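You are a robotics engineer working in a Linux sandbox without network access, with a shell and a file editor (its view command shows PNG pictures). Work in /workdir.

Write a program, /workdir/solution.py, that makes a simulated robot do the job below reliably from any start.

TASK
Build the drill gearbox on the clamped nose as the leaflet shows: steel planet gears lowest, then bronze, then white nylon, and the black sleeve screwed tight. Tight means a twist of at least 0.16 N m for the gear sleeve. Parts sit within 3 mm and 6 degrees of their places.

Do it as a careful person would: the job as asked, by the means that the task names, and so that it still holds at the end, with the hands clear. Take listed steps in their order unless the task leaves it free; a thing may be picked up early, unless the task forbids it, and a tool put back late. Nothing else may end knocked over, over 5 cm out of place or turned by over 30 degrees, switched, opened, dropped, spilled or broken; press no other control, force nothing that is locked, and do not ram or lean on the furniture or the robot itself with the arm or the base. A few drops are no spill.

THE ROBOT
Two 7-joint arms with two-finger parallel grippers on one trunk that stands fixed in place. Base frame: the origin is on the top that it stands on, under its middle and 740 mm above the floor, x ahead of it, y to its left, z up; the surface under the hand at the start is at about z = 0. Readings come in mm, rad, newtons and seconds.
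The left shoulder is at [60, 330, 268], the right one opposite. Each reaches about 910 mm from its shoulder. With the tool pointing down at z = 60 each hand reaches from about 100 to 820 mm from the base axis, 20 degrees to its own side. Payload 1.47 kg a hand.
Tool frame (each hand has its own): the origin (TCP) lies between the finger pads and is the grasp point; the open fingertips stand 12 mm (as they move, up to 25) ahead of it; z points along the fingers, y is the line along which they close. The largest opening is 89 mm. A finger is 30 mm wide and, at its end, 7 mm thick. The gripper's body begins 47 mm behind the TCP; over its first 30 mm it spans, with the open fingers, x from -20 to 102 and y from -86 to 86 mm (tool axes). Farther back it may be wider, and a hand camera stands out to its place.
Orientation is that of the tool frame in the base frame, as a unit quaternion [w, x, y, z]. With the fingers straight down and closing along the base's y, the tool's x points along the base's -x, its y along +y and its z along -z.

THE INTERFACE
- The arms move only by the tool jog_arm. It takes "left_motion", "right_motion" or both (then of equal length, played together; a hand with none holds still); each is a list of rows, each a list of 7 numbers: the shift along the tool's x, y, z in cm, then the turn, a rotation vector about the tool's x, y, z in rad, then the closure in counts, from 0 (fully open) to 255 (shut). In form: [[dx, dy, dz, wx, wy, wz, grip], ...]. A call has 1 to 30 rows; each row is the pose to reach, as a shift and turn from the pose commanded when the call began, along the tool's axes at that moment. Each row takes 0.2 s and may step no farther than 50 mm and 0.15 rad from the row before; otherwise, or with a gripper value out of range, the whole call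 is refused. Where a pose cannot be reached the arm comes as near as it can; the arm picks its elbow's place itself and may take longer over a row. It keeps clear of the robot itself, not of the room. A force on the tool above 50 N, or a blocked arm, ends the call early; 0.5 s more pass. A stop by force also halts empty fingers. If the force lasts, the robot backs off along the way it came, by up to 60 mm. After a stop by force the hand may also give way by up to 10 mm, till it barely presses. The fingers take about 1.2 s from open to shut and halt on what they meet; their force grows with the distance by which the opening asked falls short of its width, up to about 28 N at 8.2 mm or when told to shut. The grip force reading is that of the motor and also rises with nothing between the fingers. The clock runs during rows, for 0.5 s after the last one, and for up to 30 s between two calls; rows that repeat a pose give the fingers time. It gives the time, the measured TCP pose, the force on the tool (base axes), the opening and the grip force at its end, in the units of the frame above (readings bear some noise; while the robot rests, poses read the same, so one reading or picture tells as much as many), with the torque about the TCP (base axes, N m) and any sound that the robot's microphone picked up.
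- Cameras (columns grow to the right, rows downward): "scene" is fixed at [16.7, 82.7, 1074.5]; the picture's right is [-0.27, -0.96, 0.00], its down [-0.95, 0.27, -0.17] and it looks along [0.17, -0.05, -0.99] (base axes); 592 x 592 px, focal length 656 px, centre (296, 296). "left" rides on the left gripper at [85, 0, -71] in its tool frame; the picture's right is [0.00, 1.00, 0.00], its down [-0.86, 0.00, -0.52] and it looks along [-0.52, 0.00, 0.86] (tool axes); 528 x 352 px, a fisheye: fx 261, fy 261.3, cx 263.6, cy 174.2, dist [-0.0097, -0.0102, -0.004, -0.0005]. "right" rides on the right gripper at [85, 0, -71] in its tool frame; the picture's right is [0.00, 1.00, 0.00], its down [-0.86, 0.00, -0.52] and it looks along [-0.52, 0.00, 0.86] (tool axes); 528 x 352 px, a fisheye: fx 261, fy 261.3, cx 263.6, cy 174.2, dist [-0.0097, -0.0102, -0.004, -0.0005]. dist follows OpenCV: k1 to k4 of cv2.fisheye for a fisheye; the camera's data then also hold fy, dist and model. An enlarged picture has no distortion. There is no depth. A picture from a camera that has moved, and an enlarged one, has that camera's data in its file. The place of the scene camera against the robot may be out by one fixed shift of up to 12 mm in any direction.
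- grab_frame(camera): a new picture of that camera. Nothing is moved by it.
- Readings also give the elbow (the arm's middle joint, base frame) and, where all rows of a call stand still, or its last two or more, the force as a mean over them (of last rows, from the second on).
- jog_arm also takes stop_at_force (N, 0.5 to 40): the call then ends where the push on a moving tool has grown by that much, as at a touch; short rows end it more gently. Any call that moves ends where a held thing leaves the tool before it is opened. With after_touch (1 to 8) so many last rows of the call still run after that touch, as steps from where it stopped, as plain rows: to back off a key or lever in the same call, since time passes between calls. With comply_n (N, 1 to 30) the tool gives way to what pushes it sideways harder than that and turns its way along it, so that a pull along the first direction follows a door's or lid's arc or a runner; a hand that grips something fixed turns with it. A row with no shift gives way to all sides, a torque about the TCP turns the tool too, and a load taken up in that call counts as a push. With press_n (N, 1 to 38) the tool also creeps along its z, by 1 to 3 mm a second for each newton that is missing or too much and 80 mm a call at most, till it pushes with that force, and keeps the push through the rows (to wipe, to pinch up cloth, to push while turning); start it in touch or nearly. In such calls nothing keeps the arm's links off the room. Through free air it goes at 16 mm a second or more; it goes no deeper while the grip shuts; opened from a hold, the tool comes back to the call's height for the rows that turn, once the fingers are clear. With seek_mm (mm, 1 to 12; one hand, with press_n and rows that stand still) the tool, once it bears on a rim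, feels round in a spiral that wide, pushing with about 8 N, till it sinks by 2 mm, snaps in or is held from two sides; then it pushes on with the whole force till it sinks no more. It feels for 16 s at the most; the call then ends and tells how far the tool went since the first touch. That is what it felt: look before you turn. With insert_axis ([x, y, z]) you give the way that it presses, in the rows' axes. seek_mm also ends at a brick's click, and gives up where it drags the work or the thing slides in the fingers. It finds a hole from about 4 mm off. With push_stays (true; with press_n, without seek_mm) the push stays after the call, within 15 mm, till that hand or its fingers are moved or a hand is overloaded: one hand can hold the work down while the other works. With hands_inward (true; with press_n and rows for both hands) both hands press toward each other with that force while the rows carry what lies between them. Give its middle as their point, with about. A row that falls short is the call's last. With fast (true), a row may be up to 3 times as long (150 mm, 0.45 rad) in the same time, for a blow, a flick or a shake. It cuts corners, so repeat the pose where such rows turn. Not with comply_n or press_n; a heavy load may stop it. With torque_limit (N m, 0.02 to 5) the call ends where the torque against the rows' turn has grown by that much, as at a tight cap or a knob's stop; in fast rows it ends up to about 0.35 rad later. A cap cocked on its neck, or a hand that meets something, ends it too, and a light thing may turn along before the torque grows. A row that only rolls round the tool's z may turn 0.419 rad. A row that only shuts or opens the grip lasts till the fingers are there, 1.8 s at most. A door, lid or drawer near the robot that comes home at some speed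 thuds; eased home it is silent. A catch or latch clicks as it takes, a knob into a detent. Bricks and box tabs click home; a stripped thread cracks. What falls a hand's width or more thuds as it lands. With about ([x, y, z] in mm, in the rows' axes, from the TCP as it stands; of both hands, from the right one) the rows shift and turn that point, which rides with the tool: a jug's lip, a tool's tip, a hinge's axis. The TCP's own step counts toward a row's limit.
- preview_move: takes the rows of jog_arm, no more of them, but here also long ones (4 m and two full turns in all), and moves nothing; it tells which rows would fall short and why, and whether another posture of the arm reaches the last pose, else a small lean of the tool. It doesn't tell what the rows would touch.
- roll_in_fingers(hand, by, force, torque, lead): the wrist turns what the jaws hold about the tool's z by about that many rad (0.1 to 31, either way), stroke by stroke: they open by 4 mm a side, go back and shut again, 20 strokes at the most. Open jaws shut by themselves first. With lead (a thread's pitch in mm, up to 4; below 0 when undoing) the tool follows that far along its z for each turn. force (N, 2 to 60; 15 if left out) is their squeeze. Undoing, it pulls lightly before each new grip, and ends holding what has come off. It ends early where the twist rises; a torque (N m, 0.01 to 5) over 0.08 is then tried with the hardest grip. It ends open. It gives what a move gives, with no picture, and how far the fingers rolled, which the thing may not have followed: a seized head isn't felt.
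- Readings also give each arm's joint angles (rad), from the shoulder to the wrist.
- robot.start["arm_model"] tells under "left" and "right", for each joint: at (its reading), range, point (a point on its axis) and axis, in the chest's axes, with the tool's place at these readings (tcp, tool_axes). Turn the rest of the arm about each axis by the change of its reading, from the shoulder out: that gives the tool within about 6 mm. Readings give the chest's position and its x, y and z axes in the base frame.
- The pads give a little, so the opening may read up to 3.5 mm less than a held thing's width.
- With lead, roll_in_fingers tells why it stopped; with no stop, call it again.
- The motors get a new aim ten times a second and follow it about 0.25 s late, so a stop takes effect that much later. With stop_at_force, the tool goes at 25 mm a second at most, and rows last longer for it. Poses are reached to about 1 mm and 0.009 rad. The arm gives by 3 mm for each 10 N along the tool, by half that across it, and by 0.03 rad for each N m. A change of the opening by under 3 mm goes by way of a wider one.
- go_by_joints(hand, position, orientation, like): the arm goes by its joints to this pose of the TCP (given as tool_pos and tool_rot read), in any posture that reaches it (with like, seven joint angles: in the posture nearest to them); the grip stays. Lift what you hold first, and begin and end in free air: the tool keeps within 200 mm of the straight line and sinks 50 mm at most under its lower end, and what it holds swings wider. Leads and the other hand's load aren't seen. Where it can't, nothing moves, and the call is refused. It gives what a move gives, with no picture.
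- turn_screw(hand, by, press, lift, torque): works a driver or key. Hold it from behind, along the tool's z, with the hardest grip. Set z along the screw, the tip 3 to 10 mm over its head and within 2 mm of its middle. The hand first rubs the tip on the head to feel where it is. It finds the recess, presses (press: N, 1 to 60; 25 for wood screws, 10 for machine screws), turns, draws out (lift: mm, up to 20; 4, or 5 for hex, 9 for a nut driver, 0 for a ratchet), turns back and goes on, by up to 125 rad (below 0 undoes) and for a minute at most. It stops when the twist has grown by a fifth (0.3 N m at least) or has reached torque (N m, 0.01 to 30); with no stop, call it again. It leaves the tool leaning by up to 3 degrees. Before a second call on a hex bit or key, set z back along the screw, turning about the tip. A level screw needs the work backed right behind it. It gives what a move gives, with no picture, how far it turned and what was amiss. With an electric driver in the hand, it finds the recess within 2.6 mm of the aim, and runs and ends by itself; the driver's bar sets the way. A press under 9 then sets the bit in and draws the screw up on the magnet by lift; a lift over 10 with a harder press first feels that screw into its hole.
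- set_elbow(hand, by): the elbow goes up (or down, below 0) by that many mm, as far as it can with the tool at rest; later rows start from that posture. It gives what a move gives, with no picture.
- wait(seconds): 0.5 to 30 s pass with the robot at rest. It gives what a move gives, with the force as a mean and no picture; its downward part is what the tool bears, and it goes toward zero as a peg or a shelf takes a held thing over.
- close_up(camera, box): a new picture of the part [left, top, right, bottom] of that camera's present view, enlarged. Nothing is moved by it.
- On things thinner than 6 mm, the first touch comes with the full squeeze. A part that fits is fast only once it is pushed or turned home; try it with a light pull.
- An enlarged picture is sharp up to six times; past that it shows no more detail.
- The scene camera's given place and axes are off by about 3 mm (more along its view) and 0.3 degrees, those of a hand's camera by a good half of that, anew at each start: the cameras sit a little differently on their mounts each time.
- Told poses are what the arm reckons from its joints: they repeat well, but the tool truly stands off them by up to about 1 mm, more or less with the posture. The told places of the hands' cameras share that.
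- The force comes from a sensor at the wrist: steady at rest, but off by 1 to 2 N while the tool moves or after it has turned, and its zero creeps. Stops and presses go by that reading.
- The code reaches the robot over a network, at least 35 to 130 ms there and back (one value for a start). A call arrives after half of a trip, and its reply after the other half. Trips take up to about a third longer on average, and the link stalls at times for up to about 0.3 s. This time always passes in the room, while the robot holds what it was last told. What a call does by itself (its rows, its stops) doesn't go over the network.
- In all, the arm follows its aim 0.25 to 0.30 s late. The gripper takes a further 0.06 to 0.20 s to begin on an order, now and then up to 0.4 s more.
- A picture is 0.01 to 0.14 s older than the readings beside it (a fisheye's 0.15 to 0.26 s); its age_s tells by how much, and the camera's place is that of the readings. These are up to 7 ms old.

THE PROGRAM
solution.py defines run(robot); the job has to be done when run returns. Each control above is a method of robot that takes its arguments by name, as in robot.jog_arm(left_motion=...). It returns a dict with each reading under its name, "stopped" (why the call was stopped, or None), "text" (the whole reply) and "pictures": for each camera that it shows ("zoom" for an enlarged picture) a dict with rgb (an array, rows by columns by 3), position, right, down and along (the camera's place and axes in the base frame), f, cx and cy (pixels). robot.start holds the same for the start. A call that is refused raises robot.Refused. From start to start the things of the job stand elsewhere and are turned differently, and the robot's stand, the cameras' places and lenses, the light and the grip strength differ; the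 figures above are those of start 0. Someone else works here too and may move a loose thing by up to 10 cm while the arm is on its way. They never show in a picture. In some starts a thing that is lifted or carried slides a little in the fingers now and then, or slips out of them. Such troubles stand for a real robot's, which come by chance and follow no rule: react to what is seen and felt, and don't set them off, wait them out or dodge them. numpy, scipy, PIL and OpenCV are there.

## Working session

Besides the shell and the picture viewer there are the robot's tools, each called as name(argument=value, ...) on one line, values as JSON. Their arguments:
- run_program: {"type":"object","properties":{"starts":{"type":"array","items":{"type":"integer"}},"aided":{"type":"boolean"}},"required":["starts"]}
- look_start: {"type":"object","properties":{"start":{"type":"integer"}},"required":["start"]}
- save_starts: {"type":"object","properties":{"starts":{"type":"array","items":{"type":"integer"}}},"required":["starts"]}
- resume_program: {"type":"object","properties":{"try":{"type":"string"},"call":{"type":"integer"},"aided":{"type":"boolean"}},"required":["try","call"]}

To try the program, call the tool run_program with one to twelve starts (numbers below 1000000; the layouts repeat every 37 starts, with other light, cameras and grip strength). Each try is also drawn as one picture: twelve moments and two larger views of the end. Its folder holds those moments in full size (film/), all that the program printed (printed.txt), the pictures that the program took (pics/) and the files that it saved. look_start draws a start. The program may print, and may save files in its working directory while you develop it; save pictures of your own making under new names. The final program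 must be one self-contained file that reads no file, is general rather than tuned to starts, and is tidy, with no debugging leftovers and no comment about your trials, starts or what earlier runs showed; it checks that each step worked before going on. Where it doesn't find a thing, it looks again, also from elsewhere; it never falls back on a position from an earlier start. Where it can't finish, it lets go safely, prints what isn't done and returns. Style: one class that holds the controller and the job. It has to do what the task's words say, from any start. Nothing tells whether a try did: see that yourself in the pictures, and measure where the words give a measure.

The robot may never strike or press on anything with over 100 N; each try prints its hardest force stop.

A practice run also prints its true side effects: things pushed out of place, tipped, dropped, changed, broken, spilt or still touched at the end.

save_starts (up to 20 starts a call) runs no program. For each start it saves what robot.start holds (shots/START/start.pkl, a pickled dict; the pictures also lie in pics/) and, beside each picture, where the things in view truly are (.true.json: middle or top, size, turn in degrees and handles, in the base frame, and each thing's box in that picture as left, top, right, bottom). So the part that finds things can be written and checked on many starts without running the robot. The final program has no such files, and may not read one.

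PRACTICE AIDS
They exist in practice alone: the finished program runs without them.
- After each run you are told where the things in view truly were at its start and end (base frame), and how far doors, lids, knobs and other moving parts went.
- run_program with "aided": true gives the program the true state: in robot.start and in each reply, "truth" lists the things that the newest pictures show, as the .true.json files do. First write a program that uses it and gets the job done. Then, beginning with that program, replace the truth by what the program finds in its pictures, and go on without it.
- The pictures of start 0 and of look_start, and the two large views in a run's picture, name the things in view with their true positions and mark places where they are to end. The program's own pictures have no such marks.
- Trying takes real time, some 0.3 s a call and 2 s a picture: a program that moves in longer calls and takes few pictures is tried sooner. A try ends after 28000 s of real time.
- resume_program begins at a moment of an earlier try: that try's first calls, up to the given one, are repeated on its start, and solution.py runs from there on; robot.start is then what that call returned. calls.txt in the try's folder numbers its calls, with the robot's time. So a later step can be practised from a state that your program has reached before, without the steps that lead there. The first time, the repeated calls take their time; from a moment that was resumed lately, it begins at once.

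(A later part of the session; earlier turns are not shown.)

run_program(starts=[0], aided=true)

```text
start 0: the program crashed; ended at 21 s after 5 calls; force stops 0; side effects: none; picture: runs/014_start0/film.png
truly, at the start (base frame, mm): output spindle middle [169.0, 143.0, 27.0], turned -38.0 degrees; steel planet gear middle [290.0, 186.0, 5.0], turned 80.0 degrees; steel planet gear middle [284.0, 111.0, 5.0], turned 76.0 degrees; steel planet gear middle [324.0, 166.0, 5.0], turned -68.0 degrees; planet carrier middle [179.0, -118.0, 11.0], turned 151.0 degrees; bronze planet gear middle [253.0, 144.0, 5.0], turned 51.0 degrees; bronze planet gear middle [214.0, 80.0, 5.0], turned 100.0 degrees; bronze planet gear middle [111.0, 160.0, 5.0], turned -148.0 degrees; planet carrier middle [111.0, -200.0, 11.0], turned 17.0 degrees; nylon planet gear middle [354.0, 219.0, 5.0], turned -40.0 degrees; nylon planet gear middle [257.0, 280.0, 5.0], turned 151.0 degrees; nylon planet gear middle [183.0, 145.0, 5.0], turned -143.0 degrees; ring gear middle [133.0, 57.0, 22.0], turned 5.0 degrees; thrust washer middle [276.0, -169.0, 27.0], turned 87.0 degrees; drill motor middle [387.0, -67.0, 38.0], turned -49.0 degrees; gear sleeve middle [43.0, 201.0, 29.0], turned 110.0 degrees
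truly, at the end (base frame, mm): output spindle middle [169.0, 143.0, 27.0], turned -38.0 degrees; steel planet gear middle [290.0, 186.0, 5.0], turned 80.0 degrees; steel planet gear middle [284.0, 111.0, 5.0], turned 76.0 degrees; steel planet gear middle [324.0, 166.0, 5.0], turned -68.0 degrees; planet carrier middle [179.0, -118.0, 11.0], turned 151.0 degrees; bronze planet gear middle [253.0, 144.0, 5.0], turned 51.0 degrees; bronze planet gear middle [214.0, 80.0, 5.0], turned 100.0 degrees; bronze planet gear middle [111.0, 160.0, 5.0], turned -148.0 degrees; planet carrier middle [111.0, -200.0, 11.0], turned 17.0 degrees; nylon planet gear middle [354.0, 219.0, 5.0], turned -40.0 degrees; nylon planet gear middle [257.0, 280.0, 5.0], turned 151.0 degrees; nylon planet gear middle [183.0, 145.0, 5.0], turned -143.0 degrees; ring gear middle [133.0, 57.0, 22.0], turned 5.0 degrees; thrust washer middle [276.0, -169.0, 27.0], turned 87.0 degrees; drill motor middle [387.0, -67.0, 38.0], turned -49.0 degrees; gear sleeve middle [43.0, 201.0, 29.0], turned 110.0 degrees
Traceback (most recent call last):
  File "solution.py", line 1085, in run
    for h in HANDS[::-1]: b.calibrate(h); LOG('cal',h,b.mount[h],P6(b.nose.pose))
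                          ~~~~~~~~~~~^^^
  File "solution.py", line 726, in calibrate
    view = self.look(apply(self.nose.pose, Z * 55), 36, 165, 0.45, [hand], outward + bearing)
  File "solution.py", line 718, in look
    return self.picture(hand, point, radius)
           ~~~~~~~~~~~~^^^^^^^^^^^^^^^^^^^^^
  File "solution.py", line 1045, in _saved
    _pickle.dump(dict(eye=v.eye, axes=v.axes, f=v.f, centre=v.centre, tool=v.tool, width=v.width, hand=hand, point=point, truth=getattr(self, 'truth', None)), open('v%03d.pkl' % _N[0], 'wb'))
                                                                                         ^^^^^^^
AttributeError: 'types.SimpleNamespace' object has no attribute 'width'
```

```bash
cd /workdir && cat build.sh && wc -l src/*.py dev/*.py && cat src/1_geometry.py src/2_shapes.py
```

```text
#!/bin/bash
cd /workdir; cat src/[0-9]*.py > core.py; cat core.py ${1:+dev/trace.py} $1 > solution.py; python3 -c "import ast;ast.parse(open('solution.py').read())"; wc -l solution.py
  103 src/1_geometry.py
  155 src/2_shapes.py
   69 src/3_arm.py
  174 src/4_vision.py
    9 src/5_constants.py
  228 src/6_controller.py
  277 src/7_planner.py
   32 dev/aid.py
   83 dev/base.py
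   72 dev/dims.py
   21 dev/e1.py
   26 dev/e2.py
   19 dev/e3.py
   22 dev/e4.py
   15 dev/e5.py
   28 dev/e6.py
   33 dev/e7.py
   26 dev/e8.py
    9 dev/e9.py
   33 dev/fit1.py
   16 dev/grip.py
   22 dev/mast.py
   46 dev/meas.py
   26 dev/off.py
   15 dev/rect.py
   16 dev/rect2.py
   65 dev/trace.py
 1640 total
"""Builds the drill gearbox on the clamped nose.

The hand cameras survey the bench, and every part is found by matching the edges of its shape.
Each part is then gripped, measured in the fingers, lowered onto its place under a force guard
and checked there. Lengths are in mm, angles in rad; a pose is a 4 x 4 matrix in the base frame.
"""
from functools import lru_cache
from itertools import product
from types import SimpleNamespace

import cv2
import numpy as np
from scipy import ndimage
from scipy.linalg import block_diag
from scipy.spatial.distance import cdist
from scipy.spatial.transform import Rotation

X, Y, Z = np.eye(3)
HANDS = ("left", "right")


# ---------------------------------------------------------------- poses

def frame(position=(0, 0, 0), turn=(0, 0, 0)):
    """The pose (or poses) with this position and this rotation vector."""
    position, turn = np.broadcast_arrays(np.asarray(position, float), np.asarray(turn, float))
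    pose = np.zeros(position.shape[:-1] + (4, 4))
    rotation = Rotation.from_rotvec(turn.reshape(-1, 3).copy()).as_matrix()
    pose[..., :3, :3] = rotation.reshape(pose[..., :3, :3].shape)
    pose[..., :3, 3] = position
    pose[..., 3, 3] = 1
    return pose


def spin(axis, angle):
    """The pose (or poses) turned by an angle about an axis through the origin."""
    return frame(turn=np.multiply.outer(angle, axis))


def inverse(pose):
    return np.linalg.inv(pose)


def apply(pose, points):
    """Points given in the frame of one pose, in the base frame."""
    return points @ pose[:3, :3].T + pose[:3, 3]


def turn_of(pose):
    """The rotation vector of a pose (or poses)."""
    return Rotation.from_matrix(pose[..., :3, :3]).as_rotvec()


def moved(pose, shift, turn=(0, 0, 0), about=None):
    """A pose shifted along the base axes and turned about a point, by default its own origin."""
    about = pose[:3, 3] if about is None else about
    return frame(about + shift, turn) @ frame(-about) @ pose


def length(vectors):
    return np.linalg.norm(vectors, axis=-1)


def unit(vectors):
    return vectors / np.maximum(length(vectors), 1e-9)[..., None]


def wrap(angle):
    return (angle + np.pi) % (2 * np.pi) - np.pi


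def tilt_of(pose):
    """The angle between a pose's z axis and the vertical."""
    return np.arccos(np.clip(pose[..., 2, 2], -1, 1))


def leaning(pose, other):
    """The shortest turn that takes one pose's z axis to another's."""
    hinge = np.cross(pose[:3, 2], other[:3, 2])
    return unit(hinge) * np.arctan2(length(hinge), pose[:3, 2] @ other[:3, 2])


def lowest(poses, points):
    """The height of the lowest of some points that ride on a pose (or on each of some poses)."""
    return (poses[..., 2, :3] @ points.T).min(-1) + poses[..., 2, 3]


def compass(count):
    """Evenly spaced angles round the circle."""
    return np.arange(count) * 2 * np.pi / count


def on_circle(radius, angle):
    return np.stack([radius * np.cos(angle), radius * np.sin(angle), 0 * angle], -1)


def between(start, end, step=40, swing=0.13):
    """Poses on the straight way from one pose to another, without the first."""
    shift, turn = end[:3, 3] - start[:3, 3], turn_of(end @ inverse(start))
    count = int(max(length(shift) / step, length(turn) / swing)) + 1
    return [moved(start, shift * k / count, turn * k / count) for k in range(1, count + 1)]


# ---------------------------------------------------------------- shapes

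def tube(radius, bottom, top, hole=0.0, at=(0, 0), edges="tbs", teeth=0):
    """An upright cylinder. Its edges that show: t(op), b(ottom), s(ides), and T and B of its hole."""
    angle = compass(4 * teeth or 48)
    rims = [on_circle(radius, angle)]
    if teeth:
        pitch = 2 * np.pi / teeth
        angle = (compass(teeth)[:, None] + pitch * np.array([-0.372, -0.155, 0.155, 0.372])).ravel()
        rims = [on_circle(radius - np.tile([1.6, 0, 0, 1.6], teeth), angle)]
    if hole:
        rims.append(on_circle(hole, compass(48)))
    return SimpleNamespace(row=[*at[:2], (bottom + top) / 2, radius, radius, (top - bottom) / 2, radius, hole or -1e3],
                           rims=[rim + [*at[:2], 0] for rim in rims], bottom=bottom, top=top, edges=edges)


def brick(xs, ys, zs, edges="tbs"):
    """A box between these limits."""
    limits = np.sort([xs, ys, zs], axis=1)
    rim = np.array([[xs[i], ys[j], 0.0] for i, j in ((0, 0), (1, 0), (1, 1), (0, 1))])
    return SimpleNamespace(row=[*limits.mean(1), *np.ptp(limits, axis=1) / 2, 1e3, -1e3],
                           rims=[rim], bottom=limits[2, 0], top=limits[2, 1], edges=edges)


def trace(rim, spacing):
    """Evenly spaced points along a closed polygon, and its direction at each."""
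    sides = np.roll(rim, -1, 0) - rim
    ends = np.cumsum(length(sides))
    count = max(6, int(ends[-1] / spacing))
    along = (np.arange(count) + 0.5) * ends[-1] / count
    side = np.searchsorted(ends, along)
    direction = unit(sides)[side]
    return rim[side] + sides[side] - direction * (ends[side] - along)[:, None], direction


def skin(solids, spacing):
    """Points on the walls of solids."""
    points = []
    for solid in solids:
        rim = trace(solid.rims[0], spacing)[0]
        rim = np.vstack([rim, solid.rims[0]]) if len(solid.rims[0]) == 4 else rim
        levels = np.linspace(solid.bottom, solid.top, int((solid.top - solid.bottom) / spacing) + 2)
        points += [rim + Z * level for level in levels]
    return np.vstack(points)


def make_shape(solids, folds=0, rough=None, **facts):
    """A shape that looks the same so many times in a turn (0: it is round); rough is its look from afar."""
    points = skin(solids, 6)
    middle = Z * (points[:, 2].min() + points[:, 2].max()) / 2
    return SimpleNamespace(solids=solids, rows=np.array([solid.row for solid in solids]), skin=points,
                           folds=folds, rough=rough, traced={}, middle=middle, size=length(points - middle).max(), **facts)


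def distance(shape, pose, points):
    """How far points are from a shape at least; below 0 inside it."""
    rows = shape.rows
    local = apply(inverse(pose), points)[..., None, :] - rows[:, :3]
    beyond = np.abs(local) - rows[:, 3:6]
    box = length(np.maximum(beyond, 0)) + np.minimum(beyond.max(-1), 0)
    radial = length(local[..., :2])
    return np.maximum(box, np.maximum(radial - rows[:, 6], rows[:, 7] - radial)).min(-1)


def hidden(shape, pose, points, eye, slack):
    """Which points the shape, shrunk by slack, hides from an eye; the eye's own housing doesn't count."""
    rows, into = shape.rows, inverse(pose)
    start = apply(into, points)
    ray = (apply(into, eye) - start)[:, None] + 1e-9
    start = start[:, None] - rows[:, :3]
    half = np.maximum(rows[:, 3:6] - slack, 0.01) * np.sign(ray)
    enter = np.maximum(((-half - start) / ray).max(-1), 0)
    leave = np.minimum(((half - start) / ray).min(-1), 1 - 40 / length(ray))
    start, ray = start[..., :2], ray[..., :2]
    nearest = np.clip(-(start * ray).sum(-1) / (ray * ray).sum(-1), enter, leave)
    closest, first, last = (length(start + ray * t[..., None]) for t in (nearest, enter, leave))
    walled = (closest < rows[:, 6] - slack) & (np.maximum(first, last) > rows[:, 7] + slack)
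    return ((enter < leave) & walled).any(-1)


def plate(bottom, top):
    """A planet carrier's plate with its three pins."""
    solids = [tube(19, bottom, top - 0.4, edges="bs"), tube(18.55, top - 0.4, top, edges="t")]
    for place in PINS:
        solids += [tube(2.5, top, top + 7.2, at=place, edges="s"), tube(1.5, top + 7.2, top + 8.6, at=place, edges="t")]
    return solids


def part(solids, width, hold, bite, entry, enough, **facts):
    """A part, upright on its underside. The fingers close on it to width, at the level hold, with their
    tips bite beyond that. It meets its mate entry above its seat, and may be let go enough above it."""
    return make_shape(solids, width=width, hold=hold, bite=bite, entry=entry, enough=enough, **facts)


PINS = on_circle(13.125, compass(3))
SHAPES = {
    "gear": part([tube(7.93, 0, 9, hole=2.7, teeth=18, edges="tT")], 14, 6.8, 3.6, 8.6, 5.5, folds=18,
                 rough=make_shape([tube(7.2, 0, 9, hole=2.7, edges="tbsTB")])),
    "carrier": part([tube(6, 0, 9.8, edges="b"), *plate(9.8, 12.9)], 38, 11.3, 4, 9, 5.5, folds=3),
    "spindle": part([tube(6, 0, 40, edges="bs"), *plate(40, 44.4)], 38, 42, 6, 40, 32, folds=3),
    "ring": part([tube(24.5, 0, 41.2, hole=20.5, edges="bs"), tube(24.45, 41.2, 43, hole=22.8, edges="tT")], 49, 33, 10, 40, 3),
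    "washer": part([tube(22, 0, 1.2, hole=8, edges="tT")], 44, 0.6, 3, 2, 7),
    "motor": part([tube(6, 0, 10, edges=""), tube(24.6, 10, 13, edges="bs"), tube(23.5, 13, 14, edges="t"),
                   tube(18.75, 14, 28, edges="bs"), tube(19, 28, 56.2), tube(18.75, 56.2, 69.8, edges="ts"),
                   tube(16.65, 69.8, 71.6, edges="t"), tube(6.6, 71.6, 74.3, edges="t"),
                   tube(14, 71.6, 76, hole=12, edges="")], 38, 50, 11, 10, 2),
    "sleeve": part([tube(28.8, 0, 55, hole=25, edges="bs"), tube(28.5, 55, 57.8, hole=19.4, edges="tT")], 57.5, 54, 4, 118, 12),
    "nose": make_shape([tube(23.9, 59.8, 62, hole=8.28, edges="tT"), tube(24.9, 51.4, 59.8, hole=6.17, edges="T"),
                        tube(28.35, 46, 51.4), tube(24.2, 13, 36, edges="s"), tube(17, 36, 46, edges="")]),
    "clamp": make_shape([brick((-34, 34), (-34, 34), (0, 12.5)), brick((-12, 12), (-58, 58), (0, 3.5), edges="t"),
                         *(tube(4.8, 3.5, 7, at=(0, y), edges="t") for y in (-46, 46)), tube(24, 12.5, 36, edges=""),
                         brick((-30, -24), (-6, 6), (20, 33), edges=""), tube(25, 36, 62, edges="")], folds=2),
    "block": make_shape([brick((-109, 109), (-109, 29), (0, 12)), tube(13, 12, 25.3, edges=""),
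                         tube(6, 25.3, 29.5, edges=""), tube(13, 12, 55, hole=7, at=(-80, 0), edges="tsT"),
                         tube(13, 12, 24, hole=7, at=(-80, -80), edges="tT"), tube(13, 12, 24, hole=7, at=(0, -80), edges="tT"),
                         tube(16, 12, 24.5, hole=7.3, at=(80, -40), edges="tT")], folds=1),
}
TRUNK = make_shape([tube(50, 0, 45, edges=""), brick((-36, 36), (-36, 36), (45, 90)), brick((-110, 73), (-27, 27), (82, 108)),
                    tube(38, 82, 112, at=(-75, 0))])
ARM_FOOT = make_shape([tube(63, 0, 12), tube(50, 12, 330), brick((-100, -40), (-30, 30), (0, 60))])


def fingertip(width):
    """How far the fingertips stand ahead of the TCP at an opening."""
    return np.interp(width, [13, 25, 38, 44, 57, 68.8, 88.8], [25.4, 25.2, 24.3, 23.7, 21.7, 19, 12.3])


def closure(width):
    """The gripper's order for an opening."""
    return float(np.interp(width, [-0.8, 8.1, 18.9, 36.6, 54, 72.2, 88.8], [255, 230, 200, 150, 100, 50, 0]))


@lru_cache(maxsize=None)
def gripper(width):
    """The hand with its camera in the tool frame, at an opening in whole mm."""
    tip, pad = fingertip(width), width / 2
    knuckle = np.interp(width, [16, 38, 57, 89], [59, 68, 76, 86])
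    fingers, body = [], []
    for side in (-1, 1):
        fingers += [brick((-15, 15), (side * pad, side * (pad + thick)), (tip - back - 12, tip - back))
                    for back, thick in ((0, 8.5), (12, 11), (24, 14))]
        body += [brick((-14, 14), (side * pad, side * (pad + 20)), (-50, tip - 36)),
                 brick((-8, 8), (side * pad, side * (pad + 18 + knuckle) / 2), (-60, tip - 48)),
                 brick((-8, 8), (side * 45, side * knuckle), (-80, tip - 58))]
    body += [brick((-24, 24), (-52, 52), (-80, -47)), brick((-32, 32), (-52, 52), (-120, -80)),
             brick((-38, 38), (-50, 50), (-160, -120)), tube(42, -250, -160),
             brick((-56, -32), (-22, 22), (-120, -77)), brick((72, 103), (-15, 15), (-101, -62)),
             brick((36, 80), (-7, 7), (-126, -88))]
    shape = make_shape(fingers + body)
    shape.skin = np.vstack([skin(fingers, 4), skin(body, 12)])
    shape.corners = skin(fingers + body, 100)
    shape.coarse = np.vstack([skin(fingers, 13), skin(body, 30)])
    return shape
```

```bash
cd /workdir && cat src/3_arm.py src/4_vision.py src/5_constants.py
```

```text
# ---------------------------------------------------------------- arm kinematics

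ELBOW_UP = np.array([0, 0, 0, 2.2, 0, 0.8, 0])
JOINTS_FROM = np.array([-2.6, -1.7, -3, 0.6, -2.2, 0.25, -2.8])
JOINTS_TO = np.array([2.6, 1.9, 3, 3.1, 2.2, 2.7, 2.8])


def arm_model(start, hand):
    """An arm's joints in the base frame."""
    told = start["arm_model"][hand]
    chest = frame(start["chest position"], turn_of(np.transpose(start["chest axes"])))
    tool = frame(told["tcp"], turn_of(np.transpose(told["tool_axes"])))
    return SimpleNamespace(at=np.array(told["at"]), limits=np.array(told["range"]), tool=chest @ tool,
                           points=apply(chest, np.array(told["point"])),
                           axes=unit(np.array(told["axis"]) @ chest[:3, :3].T))


def forward(arm, joints):
    """For rows of joint angles: the tool's poses, and the joints' places and axes."""
    pose, places, axes = np.tile(np.eye(4), (len(joints), 1, 1)), [], []
    for point, axis, angle in zip(arm.points, arm.axes, (joints - arm.at).T):
        places.append(pose[:, :3, :3] @ point + pose[:, :3, 3])
        axes.append(pose[:, :3, :3] @ axis)
        pose = pose @ frame(point, np.outer(angle, axis)) @ frame(-point)
    return pose @ arm.tool, np.stack(places, 1), np.stack(axes, 1)


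def solve(arm, poses, seed=None):
    """Elbow-up joint angles for tool poses, and whether each lies well inside the joints' limits."""
    poses = np.reshape(poses, (-1, 4, 4))
    joints = np.zeros((len(poses), 7)) + (ELBOW_UP if seed is None else seed)
    if seed is None:
        wrist = poses[:, :3, 3] - 240 * poses[:, :3, 2] - arm.points[0]
        joints[:, 0] = arm.axes[0, 2] * np.arctan2(wrist[:, 1], wrist[:, 0])
        rest = inverse(forward(arm, joints)[0]) @ poses
        joints[:, 6] = np.arctan2(rest[:, 1, 0] - rest[:, 0, 1], rest[:, 0, 0] + rest[:, 1, 1])
    for _ in range(14):
        tool, places, axes = forward(arm, joints)
        error = np.hstack([(poses - tool)[:, :3, 3] / 300, turn_of(poses @ inverse(tool))])
        if np.abs(error).max() < 1e-4:
            break
        slopes = np.concatenate([np.cross(axes, tool[:, None, :3, 3] - places) / 300, axes], -1)
        slopes[:, 2] = 0
        step = slopes @ np.linalg.solve(slopes.transpose(0, 2, 1) @ slopes + 1e-3 * np.eye(6), error[..., None])
        joints += step[..., 0] / np.maximum(1, np.abs(step).max(1) / 0.4)
    if seed is None:
        joints[:, 6] = wrap(joints[:, 6])
    inside = (joints > np.maximum(arm.limits[:, 0], JOINTS_FROM)) & (joints < np.minimum(arm.limits[:, 1], JOINTS_TO))
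    return joints, (length(error) < 3e-3) & inside.all(1)


def limbs(arm, joints):
    """For rows of joint angles: the middles of balls that fill the arm from shoulder to wrist."""
    tool, places, _ = forward(arm, joints)
    chain = np.concatenate([places[:, [1, 2, 3, 4, 6]], (tool[:, :3, 3] - 200 * tool[:, :3, 2])[:, None]], 1)
    share = np.linspace(0, 1, 7)[1:, None]
    return (chain[:, :-1, None] + np.diff(chain, axis=1)[:, :, None] * share).reshape(len(joints), -1, 3)


def parking(arm):
    """The tool's pose while an arm waits, out on its own side."""
    shoulder = arm.points[0]
    return frame(shoulder + Z * 60) @ spin(Z, np.sign(shoulder[1]) * 0.95) @ frame(X * 390) @ spin(X, np.pi)


def other_than(hand):
    return HANDS[hand == "left"]


# ---------------------------------------------------------------- seeing

CAMERA = frame((85, 0, -71)) @ spin(Y, -0.5421) @ spin(Z, np.pi / 2)
BODY_MARGIN = 8
WAY_MARGIN = 14


def make_view(picture, tool, mount, width):
    """A picture with its camera's data, the tool's pose and the fingers' opening."""
    axes = np.array([picture["right"], picture["down"], picture["along"]])
    return SimpleNamespace(rgb=np.float32(picture["rgb"]), eye=picture["position"] + tool[:3, :3] @ mount, axes=axes,
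                           f=picture["f"], centre=np.array([picture["cx"], picture["cy"]]) - 0.5,
                           tool=tool, hand=gripper(round(width)), fields={})


def project(view, points):
    local = (points - view.eye) @ view.axes.T
    return local[..., :2] / np.maximum(local[..., 2:], 1) * view.f + view.centre


def scale_at(view, point):
    """Pixels to a millimetre at a point."""
    return view.f / max((point - view.eye) @ view.axes[2], 1)


def in_picture(view, pixels, border=2):
    return ((pixels > border) & (pixels < np.array(view.rgb.shape[1::-1]) - 1 - border)).all(-1)


def pick_pixels(image, pixels):
    """An image's values at pixels; beyond it, those at its border."""
    columns, rows = (np.clip(pixels[..., k] + 0.5, 0, image.shape[1 - k] - 1).astype(np.int32) for k in (0, 1))
    return image[rows, columns]


def edge_field(view, blur):
    """For each pixel, the edge's direction (its doubled angle, as a complex number), long where it is distinct."""
    blur = 1.4 ** max(round(np.log(blur) / np.log(1.4)), -1)
    if blur not in view.fields:
        tone = cv2.GaussianBlur(np.log(view.rgb + 20), (0, 0), blur)
        across, down = (cv2.Sobel(tone, cv2.CV_32F, 1 - k, k, scale=np.hypot(blur, 1) / 8) for k in (0, 1))
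        xx, yy, xy = ((a * b).sum(-1) for a, b in ((across, across), (down, down), (across, down)))
        field = (xx - yy + 2j * xy) / (xx + yy + 0.06 ** 2)
        view.fields[blur] = np.pad(field[1:-1, 1:-1], 1).astype(np.complex64)
    return view.fields[blur]


def rim_points(shape, spacing):
    """Points on the shape's top and bottom edges, with the edges' directions."""
    if spacing not in shape.traced:
        lines = [np.hstack(trace(rim + Z * level, spacing)) for solid in shape.solids
                 for mark, level in (("t", solid.top), ("b", solid.bottom)) for rim, marks in zip(solid.rims, (mark, mark.upper()))
                 if marks in solid.edges]
        shape.traced[spacing] = np.vstack([np.zeros((0, 6)), *lines])
    return shape.traced[spacing]


def outline(view, shape, pose, spacing, blockers=()):
    """The points of a shape's edges that a view shows, and each edge's normal in the picture."""
    eye = apply(inverse(pose), view.eye)
    lines = [rim_points(shape, spacing)]
    for solid in shape.solids:
        if "s" in solid.edges:
            rays = (solid.rims[0] - eye) @ [1, 1j, 0]
            bearings = np.angle(rays / rays.mean())
            count = int((solid.top - solid.bottom) / spacing) + 1
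            levels = solid.bottom + (np.arange(count) + 0.5) * (solid.top - solid.bottom) / count
            if np.ptp(bearings) < 2:
                lines += [np.column_stack([np.tile(solid.rims[0][k, :2], (count, 1)), levels, np.tile(Z, (count, 1))])
                          for k in (bearings.argmin(), bearings.argmax())]
    lines = np.vstack(lines)
    points, directions = apply(pose, lines[:, :3]), lines[:, 3:] @ pose[:3, :3].T
    pixels = project(view, points)
    tangents = project(view, points + 0.1 * directions) - pixels
    seen = ~hidden(shape, pose, points, view.eye, 0.15) & (length(tangents) > 0.025 * scale_at(view, pose[:3, 3]))
    for other, place in blockers:
        seen[seen] = ~hidden(other, place, points[seen], view.eye, 0.15)
    return points[seen], unit(tangents[seen]) @ [[0, -1], [1, 0]]


def scan(view, shape, pose, shifts, grain, blockers=()):
    """How well a shape's edges match a view, for each shift of its pose; grain is the misfit borne, in mm."""
    points, normals = outline(view, shape, pose, max(round(shape.size / 7, 1), 0.8), blockers)
    field = edge_field(view, grain * scale_at(view, pose[:3, 3]))
    local = np.float32((points - view.eye) @ view.axes.T) + np.float32(shifts @ view.axes.T)[:, None]
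    pixels = local[..., :2] / local[..., 2:] * np.float32(view.f) + np.float32(view.centre)
    return (pick_pixels(field, pixels) @ np.complex64((normals @ [1, -1j]) ** 2)).real / max(len(points), 20)


def edge_offsets(view, points, normals, reach):
    """How far along its normal the picture's edge lies from each point (mm), how that changes as the
    point moves, how distinct the edge is, and toward which side it gets darker."""
    local = (points - view.eye) @ view.axes.T
    scale = view.f / local[:, 2]
    span = max(reach * scale.mean(), 1.5)
    blur = max(0.6, round(span / 6))
    if ("smooth", blur) not in view.fields:
        view.fields["smooth", blur] = cv2.GaussianBlur(view.rgb, (0, 0), blur)
    step = span / 8
    offsets = np.arange(-10, 11) * step
    pixels = project(view, points)
    grid = np.float32(pixels[:, None] + normals[:, None] * offsets[:, None])
    lead = np.float32(normals[:, None] * max(step, 0.7))
    ahead, behind = (cv2.remap(view.fields["smooth", blur], grid + sign * lead, None, cv2.INTER_LINEAR) for sign in (1, -1))
    contrast = length(ahead - behind) / np.sqrt(length(ahead + behind) + 60)
    agreement = (pick_pixels(edge_field(view, blur), grid) * (normals @ [1, -1j])[:, None] ** 2).real
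    before, here, after = contrast[:, :-2], contrast[:, 1:-1], contrast[:, 2:]
    merit = (here > before) * (here >= after) * np.maximum(agreement[:, 1:-1], 0) * np.sqrt(here) / (1 + (offsets[1:-1] / span) ** 2)
    best = (np.arange(len(points)), merit.argmax(1))
    peak = 0.5 * (before - after)[best] / np.minimum((before - 2 * here + after)[best], -1e-6)
    distinct = (merit[best] > 0) * np.maximum(agreement[:, 1:-1][best], 0) * in_picture(view, pixels, span + 2)
    slopes = np.column_stack([normals, -(normals * local[:, :2]).sum(1) / local[:, 2]]) @ view.axes
    darker = ((behind - ahead).sum(-1) / (behind + ahead + 1).sum(-1))[:, 1:-1][best]
    return (offsets[1:-1][best[1]] + np.clip(peak, -1, 1) * step) / scale, slopes, distinct, np.tanh(6 * darker) / scale


def refine(views, shape, pose, doubt, reaches, blockers=(), basis=np.eye(3), expected=None):
    """Fits a shape's pose to the edges in views. Returns it with the share of its edges that are there.

    doubt is how far it may be from the expected pose: three shifts and three turns, along the axes of
    basis. Bright faces bleed a little into dark ones; by how much is fitted along with the pose.
    """
    expected = pose if expected is None else expected
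    axes = block_diag(basis, basis, 1)
    stiffness = axes @ np.diag(1 / np.square([*doubt, 0.3])) @ axes.T
    support = 0.0
    for reach in reaches:
        middle, rows = apply(pose, shape.middle), []
        for view in views:
            points, normals = outline(view, shape, pose, max(round(shape.size / 25, 1), 0.3), [*blockers, (view.hand, view.tool)])
            if len(points):
                offsets, slopes, distinct, darker = edge_offsets(view, points, normals, reach)
                rows.append(np.column_stack([slopes, np.cross(points - middle, slopes), darker, offsets, distinct]))
        if not rows:
            return pose, 0.0
        slopes, offsets, distinct = np.hsplit(np.vstack(rows), [7, 8])
        noise = max(reach / 4, 0.6 / scale_at(views[0], middle))
        gone = np.array([*(middle - apply(expected, shape.middle)), *leaning(expected, pose), 0])
        step = np.zeros((7, 1))
        for widen in (4, 2, 1, 1):
            weights = distinct / (1 + ((offsets - slopes @ step) / (noise * widen)) ** 2)
            pull = slopes.T * weights.T * 60 / max(len(slopes), 60) / noise ** 2
            step = np.linalg.solve(pull @ slopes + stiffness, pull @ offsets - stiffness @ gone[:, None])
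        pose = moved(pose, step[:3, 0], step[3:6, 0], middle)
        support = float((np.minimum(2 * distinct, 1) * (np.abs(offsets - slopes @ step) < 2 * noise)).sum() / max(len(slopes), 60))
    return pose, support


def spread(reach, step, across=X, along=Y):
    """Shifts on a square grid."""
    ticks = np.arange(-int(reach / step), int(reach / step) + 1) * step
    return (ticks[:, None, None] * across + ticks[:, None] * along).reshape(-1, 3)


def best_match(view, shape, poses, shifts, grain, blockers=()):
    """The best of some poses at the best of some shifts, with its score."""
    scores = np.array([scan(view, shape, pose, shifts, grain, blockers) for pose in poses])
    which, where = np.unravel_index(scores.argmax(), scores.shape)
    return moved(poses[which], shifts[where]), float(scores.max())


def locate(view, shape, guesses, shifts, doubt, blockers=(), basis=np.eye(3)):
    """Finds a shape in a close view near one of some poses. Returns its pose and the share of its edges seen."""
    cover = [*blockers, (view.hand, view.tool)]
    pose, _ = best_match(view, shape.rough or shape, guesses, shifts, 0.7, cover)
    reaches = (2, 1.2, 0.7, 0.4, 0.3)
    if shape.folds > 2:
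        count, grain = (6, 0.25) if shape.rough else (20, 0.6)
        turned = pose @ spin(Z, compass(count) / shape.folds)
        pose, _ = best_match(view, shape, turned, spread(5 * grain, grain, *view.axes[:2]), grain, cover)
        reaches = (0.5, 0.4, 0.3, 0.2) if shape.rough else reaches
    return refine([view], shape, pose, doubt, reaches, blockers, basis, guesses[0])


LET_GO = 6
LIFT = 10
MOST_LEAN = 1.1
SEEN = 0.4
MISSES = [(0, 0), (0, 0), (0, 0.9), (0, -0.9), (0.7, 0), (-0.7, 0), (0, 1.8), (0, -1.8)]
SEAT_LEVELS = {"spindle": 22.2, "ring": 62, "washer": 41.2, "motor": 33, "sleeve": -41, "gear": 0, "carrier": 0}
HOVER = {"spindle": 12, "gear": 13, "carrier": 25, "ring": 12, "washer": 25, "motor": 25, "sleeve": 12}
```

```bash
cd /workdir && cat src/6_controller.py
```

```text
# ---------------------------------------------------------------- the controller and the job

class GearboxBuilder:
    def __init__(self, robot):
        self.robot = robot
        self.readings = robot.start
        self.arms = {hand: arm_model(robot.start, hand) for hand in HANDS}
        self.order = {hand: closure(robot.start[f"{hand}_gripper_width"]) for hand in HANDS}
        self.mount = {hand: np.zeros(3) for hand in HANDS}
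        self.load = {hand: None for hand in HANDS}
        self.parked = {hand: limbs(arm, solve(arm, parking(arm))[0])[0] for hand, arm in self.arms.items()}
        self.working = set(HANDS)
        self.things = []
        self.clutter = None
        mast_top = np.array(robot.start["pictures"]["scene"]["position"])
        self.pole = np.linspace([0, 0, 100], mast_top, 40)

    # ------------------------------------------------------------ readings

    def call(self, control, **arguments):
        reply = getattr(self.robot, control)(**arguments)
        if "left_tool_pos" in reply:
            self.readings = reply
        return reply

    def tool(self, hand):
        w, x, y, z = self.readings[f"{hand}_tool_rot"]
        return frame(self.readings[f"{hand}_tool_pos"], Rotation.from_quat([x, y, z, w]).as_rotvec())

    def joints(self, hand):
        return solve(self.arms[hand], self.tool(hand), self.readings[f"{hand}_joint angles"])[0][0]

    def opening(self, hand):
        return self.readings[f"{hand}_gripper_width"]

    # ------------------------------------------------------------ clearance

    def room(self, hand, points, skip=()):
        """How far points are from the bench's things and from the robot's fixed parts and other arm."""
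        flat = points.reshape(-1, 3)
        gap = np.full(len(flat), 60.0)
        bodies = [(thing.shape, thing.pose, 0) for thing in self.things if not any(thing is it for it in skip)]
        bodies += [(ARM_FOOT, frame(arm.points[0] * [1, 1, 0]), BODY_MARGIN) for arm in self.arms.values()]
        bodies += [(TRUNK, frame(), BODY_MARGIN)]
        for shape, pose, margin in bodies:
            near = length(flat - apply(pose, shape.middle)) < shape.size + margin + 25
            if near.any():
                gap[near] = np.minimum(gap[near], distance(shape, pose, flat[near]) - margin)
        if self.clutter is not None:
            cells = np.clip(np.rint((flat - MAP_CORNER) / MAP_CELL).astype(int), 0, np.array(self.clutter.shape) - 1)
            gap = np.minimum(gap, self.clutter[tuple(cells.T)])
        high = flat[:, 2] > 70
        if high.any():
            gap[high] = np.minimum(gap[high], self.room_aloft(hand, flat[high]))
        return gap.reshape(points.shape[:-1])

    def room_aloft(self, hand, points):
        """How far points are from the other arm, parked, and from the camera pole."""
        balls = self.parked[other_than(hand)]
        return np.minimum(cdist(points, balls).min(1) - 65, cdist(points, self.pole).min(1) - 22) - BODY_MARGIN

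    def arm_fits(self, hand, joints):
        """For rows of joint angles: whether the arm's links keep off the other arm and the pole."""
        balls = limbs(self.arms[hand], joints)
        return self.room_aloft(hand, balls.reshape(-1, 3)).reshape(len(joints), -1).min(1) > 52

    def clearance(self, hand, poses, points, skip=()):
        """For each tool pose: how near these points of the tool frame come to anything but the bench."""
        poses = np.reshape(poses, (-1, 4, 4))
        return self.room(hand, points @ poses[:, :3, :3].transpose(0, 2, 1) + poses[:, None, :3, 3], skip).min(1)

    # ------------------------------------------------------------ motion

    def follow(self, hand, poses, rest=0, **guards):
        """Takes the tool through poses, and holds the last for some rows. Tells why it stopped, if it did."""
        poses = list(poses) + list(poses[-1:]) * rest
        while poses:
            steps, poses = inverse(self.tool(hand)) @ np.array(poses[:29]), poses[29:]
            if poses:
                steps = np.vstack([steps, steps[-1:]])
            rows = np.column_stack([steps[:, :3, 3] / 10, turn_of(steps), np.full(len(steps), self.order[hand])])
            stopped = self.call("jog_arm", **{f"{hand}_motion": rows.tolist()}, **guards)["stopped"]
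            if stopped:
                return stopped
        return None

    def move(self, hand, goal, step=30, rest=2, **guards):
        return self.follow(hand, between(self.tool(hand), goal, step), rest, **guards)

    def grip(self, hand, width):
        self.order[hand] = closure(width)
        self.call("jog_arm", **{f"{hand}_motion": [[0, 0, 0, 0, 0, 0, self.order[hand]]]})

    def way_to(self, hand, goal, width):
        """Tool poses that lead through free air to a goal, or None."""
        arm, load, start = self.arms[hand], self.load[hand], self.tool(hand)
        points = gripper(round(max(width, self.opening(hand)))).coarse
        if load:
            points = np.vstack([points, apply(load.in_hand, load.shape.skin)])
        first = self.joints(hand)
        last = solve(arm, goal)[0][0]
        ends = np.minimum(self.clearance(hand, [start, goal], points) - 1, WAY_MARGIN)

        def backed_off(pose, joints, back):
            return solve(arm, moved(pose, unit(Z - pose[:3, 2]) * back), joints)[0][0]

        def routes():
            for up, down in sorted(product((0, 40, 90, 160, 250), repeat=2), key=lambda pair: sum(pair) + max(pair)):
                yield [backed_off(start, first, up), backed_off(goal, last, down)]
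            for up, share, reach in product((40, 120, 0), (0.5, 0, 1), (330, 260)):
                middle = first + (last - first) * share
                aloft = frame(arm.points[0] + on_circle(reach, middle[0] * arm.axes[0, 2])) @ spin(X, np.pi)
                aloft = np.append(solve(arm, aloft)[0][0, :6], middle[6])
                yield [backed_off(start, first, up), aloft, backed_off(goal, last, up)]

        for route in routes():
            corners = np.array([first, *route, last])
            joints = np.vstack([np.linspace(a, b, int(np.abs(b - a).max() / 0.012) + 2) for a, b in zip(corners, corners[1:])])
            if (joints < arm.limits[:, 0]).any() or (joints > arm.limits[:, 1]).any():
                continue
            poses = forward(arm, joints)[0]
            steps = np.maximum(length(np.diff(poses[:, :3, 3], axis=0)) / 36, length(turn_of(poses[1:] @ inverse(poses[:-1]))) / 0.115)
            progress = np.append(0, np.cumsum(steps))
            checks = np.unique(np.floor(progress * 2.5), return_index=True)[1]
            wanted = np.minimum(ends[0] + progress[checks] * 3, ends[1] + (progress[-1] - progress[checks]) * 3)
            gaps = np.minimum(self.clearance(hand, poses[checks], points), lowest(poses[checks], points) + WAY_MARGIN - 5)
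            if (gaps > np.minimum(wanted, WAY_MARGIN)).all() and self.arm_fits(hand, joints[checks])[2:].all():
                rows = np.unique(np.floor(progress), return_index=True)[1][1:]
                return [*poses[rows], goal]
        return None

    def go(self, hand, goal, width=None):
        """Goes through free air to a pose, setting the opening on the way."""
        for _ in range(3):
            way = self.way_to(hand, goal, width or 0)
            if way is None:
                raise RuntimeError("there is no free way for the hand")
            if width is not None:
                self.order[hand] = closure(width)
            stopped = self.follow(hand, way, rest=3)
            if stopped:
                raise RuntimeError(f"the hand was stopped on its way ({stopped})")
            miss = inverse(goal) @ self.tool(hand)
            if length(miss[:3, 3]) < 3 and length(turn_of(miss)) < 0.03:
                return
        raise RuntimeError("the arm falls short")

    def park(self, hand):
        if hand in self.working:
            self.go(hand, parking(self.arms[hand]))
            self.parked[hand] = limbs(self.arms[hand], self.joints(hand)[None])[0]
            self.working.discard(hand)

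    def travel(self, hand, goal, width=None):
        """Parks the other arm, then goes to a pose."""
        self.park(other_than(hand))
        self.working.add(hand)
        self.go(hand, goal, width)

    def effort(self, hand, joints):
        """What it costs to reach rows of joint angles: the way there, and being near a joint's end."""
        way = np.abs(joints - self.readings[f"{hand}_joint angles"])[:, [0, 6]] @ [0.1, 0.06]
        cramped = np.maximum(joints[:, 3] - 2.95, 0) + np.maximum(0.9 - joints[:, 3], 0) + np.maximum(np.abs(joints[:, 6]) - 2.3, 0)
        return way + cramped + 0.1 * (hand not in self.working)

    def settle(self, hand, goal):
        """Brings the tool onto a pose more exactly than one move does."""
        for _ in range(4):
            miss = (goal - self.tool(hand))[:3, 3]
            if length(miss[:2]) < 0.3:
                return
            self.move(hand, moved(goal, -0.3 * miss), rest=1)

    # ------------------------------------------------------------ pictures

    def picture(self, hand, point, radius):
        """An enlarged picture of the ball with this radius round a point."""
        lens = self.robot.start["pictures"][hand]
        right, down, along = apply(inverse(self.tool(hand) @ CAMERA), point)
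        off_axis = np.arctan2(np.hypot(right, down), along)
        middle = [lens["cx"], lens["cy"]] + lens["f"] * off_axis * unit(np.array([right, down]))
        half = np.clip(lens["f"] * np.arctan2(radius, length([right, down, along])), 44, 170)
        middle = np.clip(middle, half, np.array(lens["rgb"].shape[1::-1]) - half)
        reply = self.call("close_up", camera=hand, box=[*(middle - half).tolist(), *(middle + half).tolist()])
        return make_view(reply["pictures"]["zoom"], self.tool(hand), self.mount[hand], self.opening(hand))

    def blockers(self, point, skip=()):
        """The shapes and poses of the things that may hide what is at a point."""
        return [(thing.shape, thing.pose) for thing in self.things if not any(thing is it for it in skip)
                and length(apply(thing.pose, thing.shape.middle) - point) < thing.shape.size + 90]

    def look(self, point, radius, away, slant, hands=HANDS, bearing=None):
        """Takes a picture of a point from so far away, slanting by about so much from the vertical."""
        turn, slants = (grid.ravel() for grid in np.meshgrid(compass(24), np.arange(0, 1.1, 0.15)))
        tools = frame(point) @ spin(Z, turn) @ spin(Y, slants) @ frame(Z * away) @ spin(Y, -0.27) @ spin(X, np.pi) @ frame(-CAMERA[:3, 3])
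        choices = []
        for hand in hands:
            joints, reached = solve(self.arms[hand], tools)
            costs = 2 * np.abs(slants - slant) + self.effort(hand, joints)
            if bearing is not None:
                costs += np.abs(wrap(turn - bearing))
            choices += [(costs[k], hand, k, joints[k]) for k in np.flatnonzero(reached)]
        for _, hand, k, joints in sorted(choices, key=lambda choice: choice[0]):
            sight = np.linspace(point, apply(tools[k], CAMERA[:3, 3]), 30)[5:]
            if (self.clearance(hand, tools[k], gripper(89).coarse)[0] > 20 and self.arm_fits(hand, joints[None])[0]
                    and self.room(hand, sight, self.things).min() > 0):
                self.travel(hand, tools[k], 89)
                return self.picture(hand, point, radius)
        return None

    def calibrate(self, hand):
        """Finds how the camera sits on its mount, and where this arm has the nose, from looks all round it."""
        rows, seen = [], []
        outward = np.angle((self.nose.pose[:3, 3] - self.arms[hand].points[0]) @ [1, 1j, 0])
        for bearing in (-1.9, 0, 1.9):
            view = self.look(apply(self.nose.pose, Z * 55), 36, 165, 0.45, [hand], outward + bearing)
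            if view:
                pose, support = locate(view, self.nose.shape, [self.nose.pose], spread(9, 1), [4, 4, 4, 0.003, 0.003, 0.01])
                if support > 0.5:
                    rows.append(np.hstack([np.eye(3)[:, :2], -view.tool[:3, :3]]))
                    seen.append(pose[:3, 3] - self.nose.pose[:3, 3])
        if not rows:
            raise RuntimeError("the nose isn't where it was seen")
        rows, seen = np.vstack(rows), np.concatenate(seen)
        found = np.linalg.solve(rows.T @ rows + np.diag([0, 0, 0.02, 0.02, 0.02]), rows.T @ seen)
        self.mount[hand] += found[2:]
        self.nose.pose = moved(self.nose.pose, [*found[:2], 0])
```

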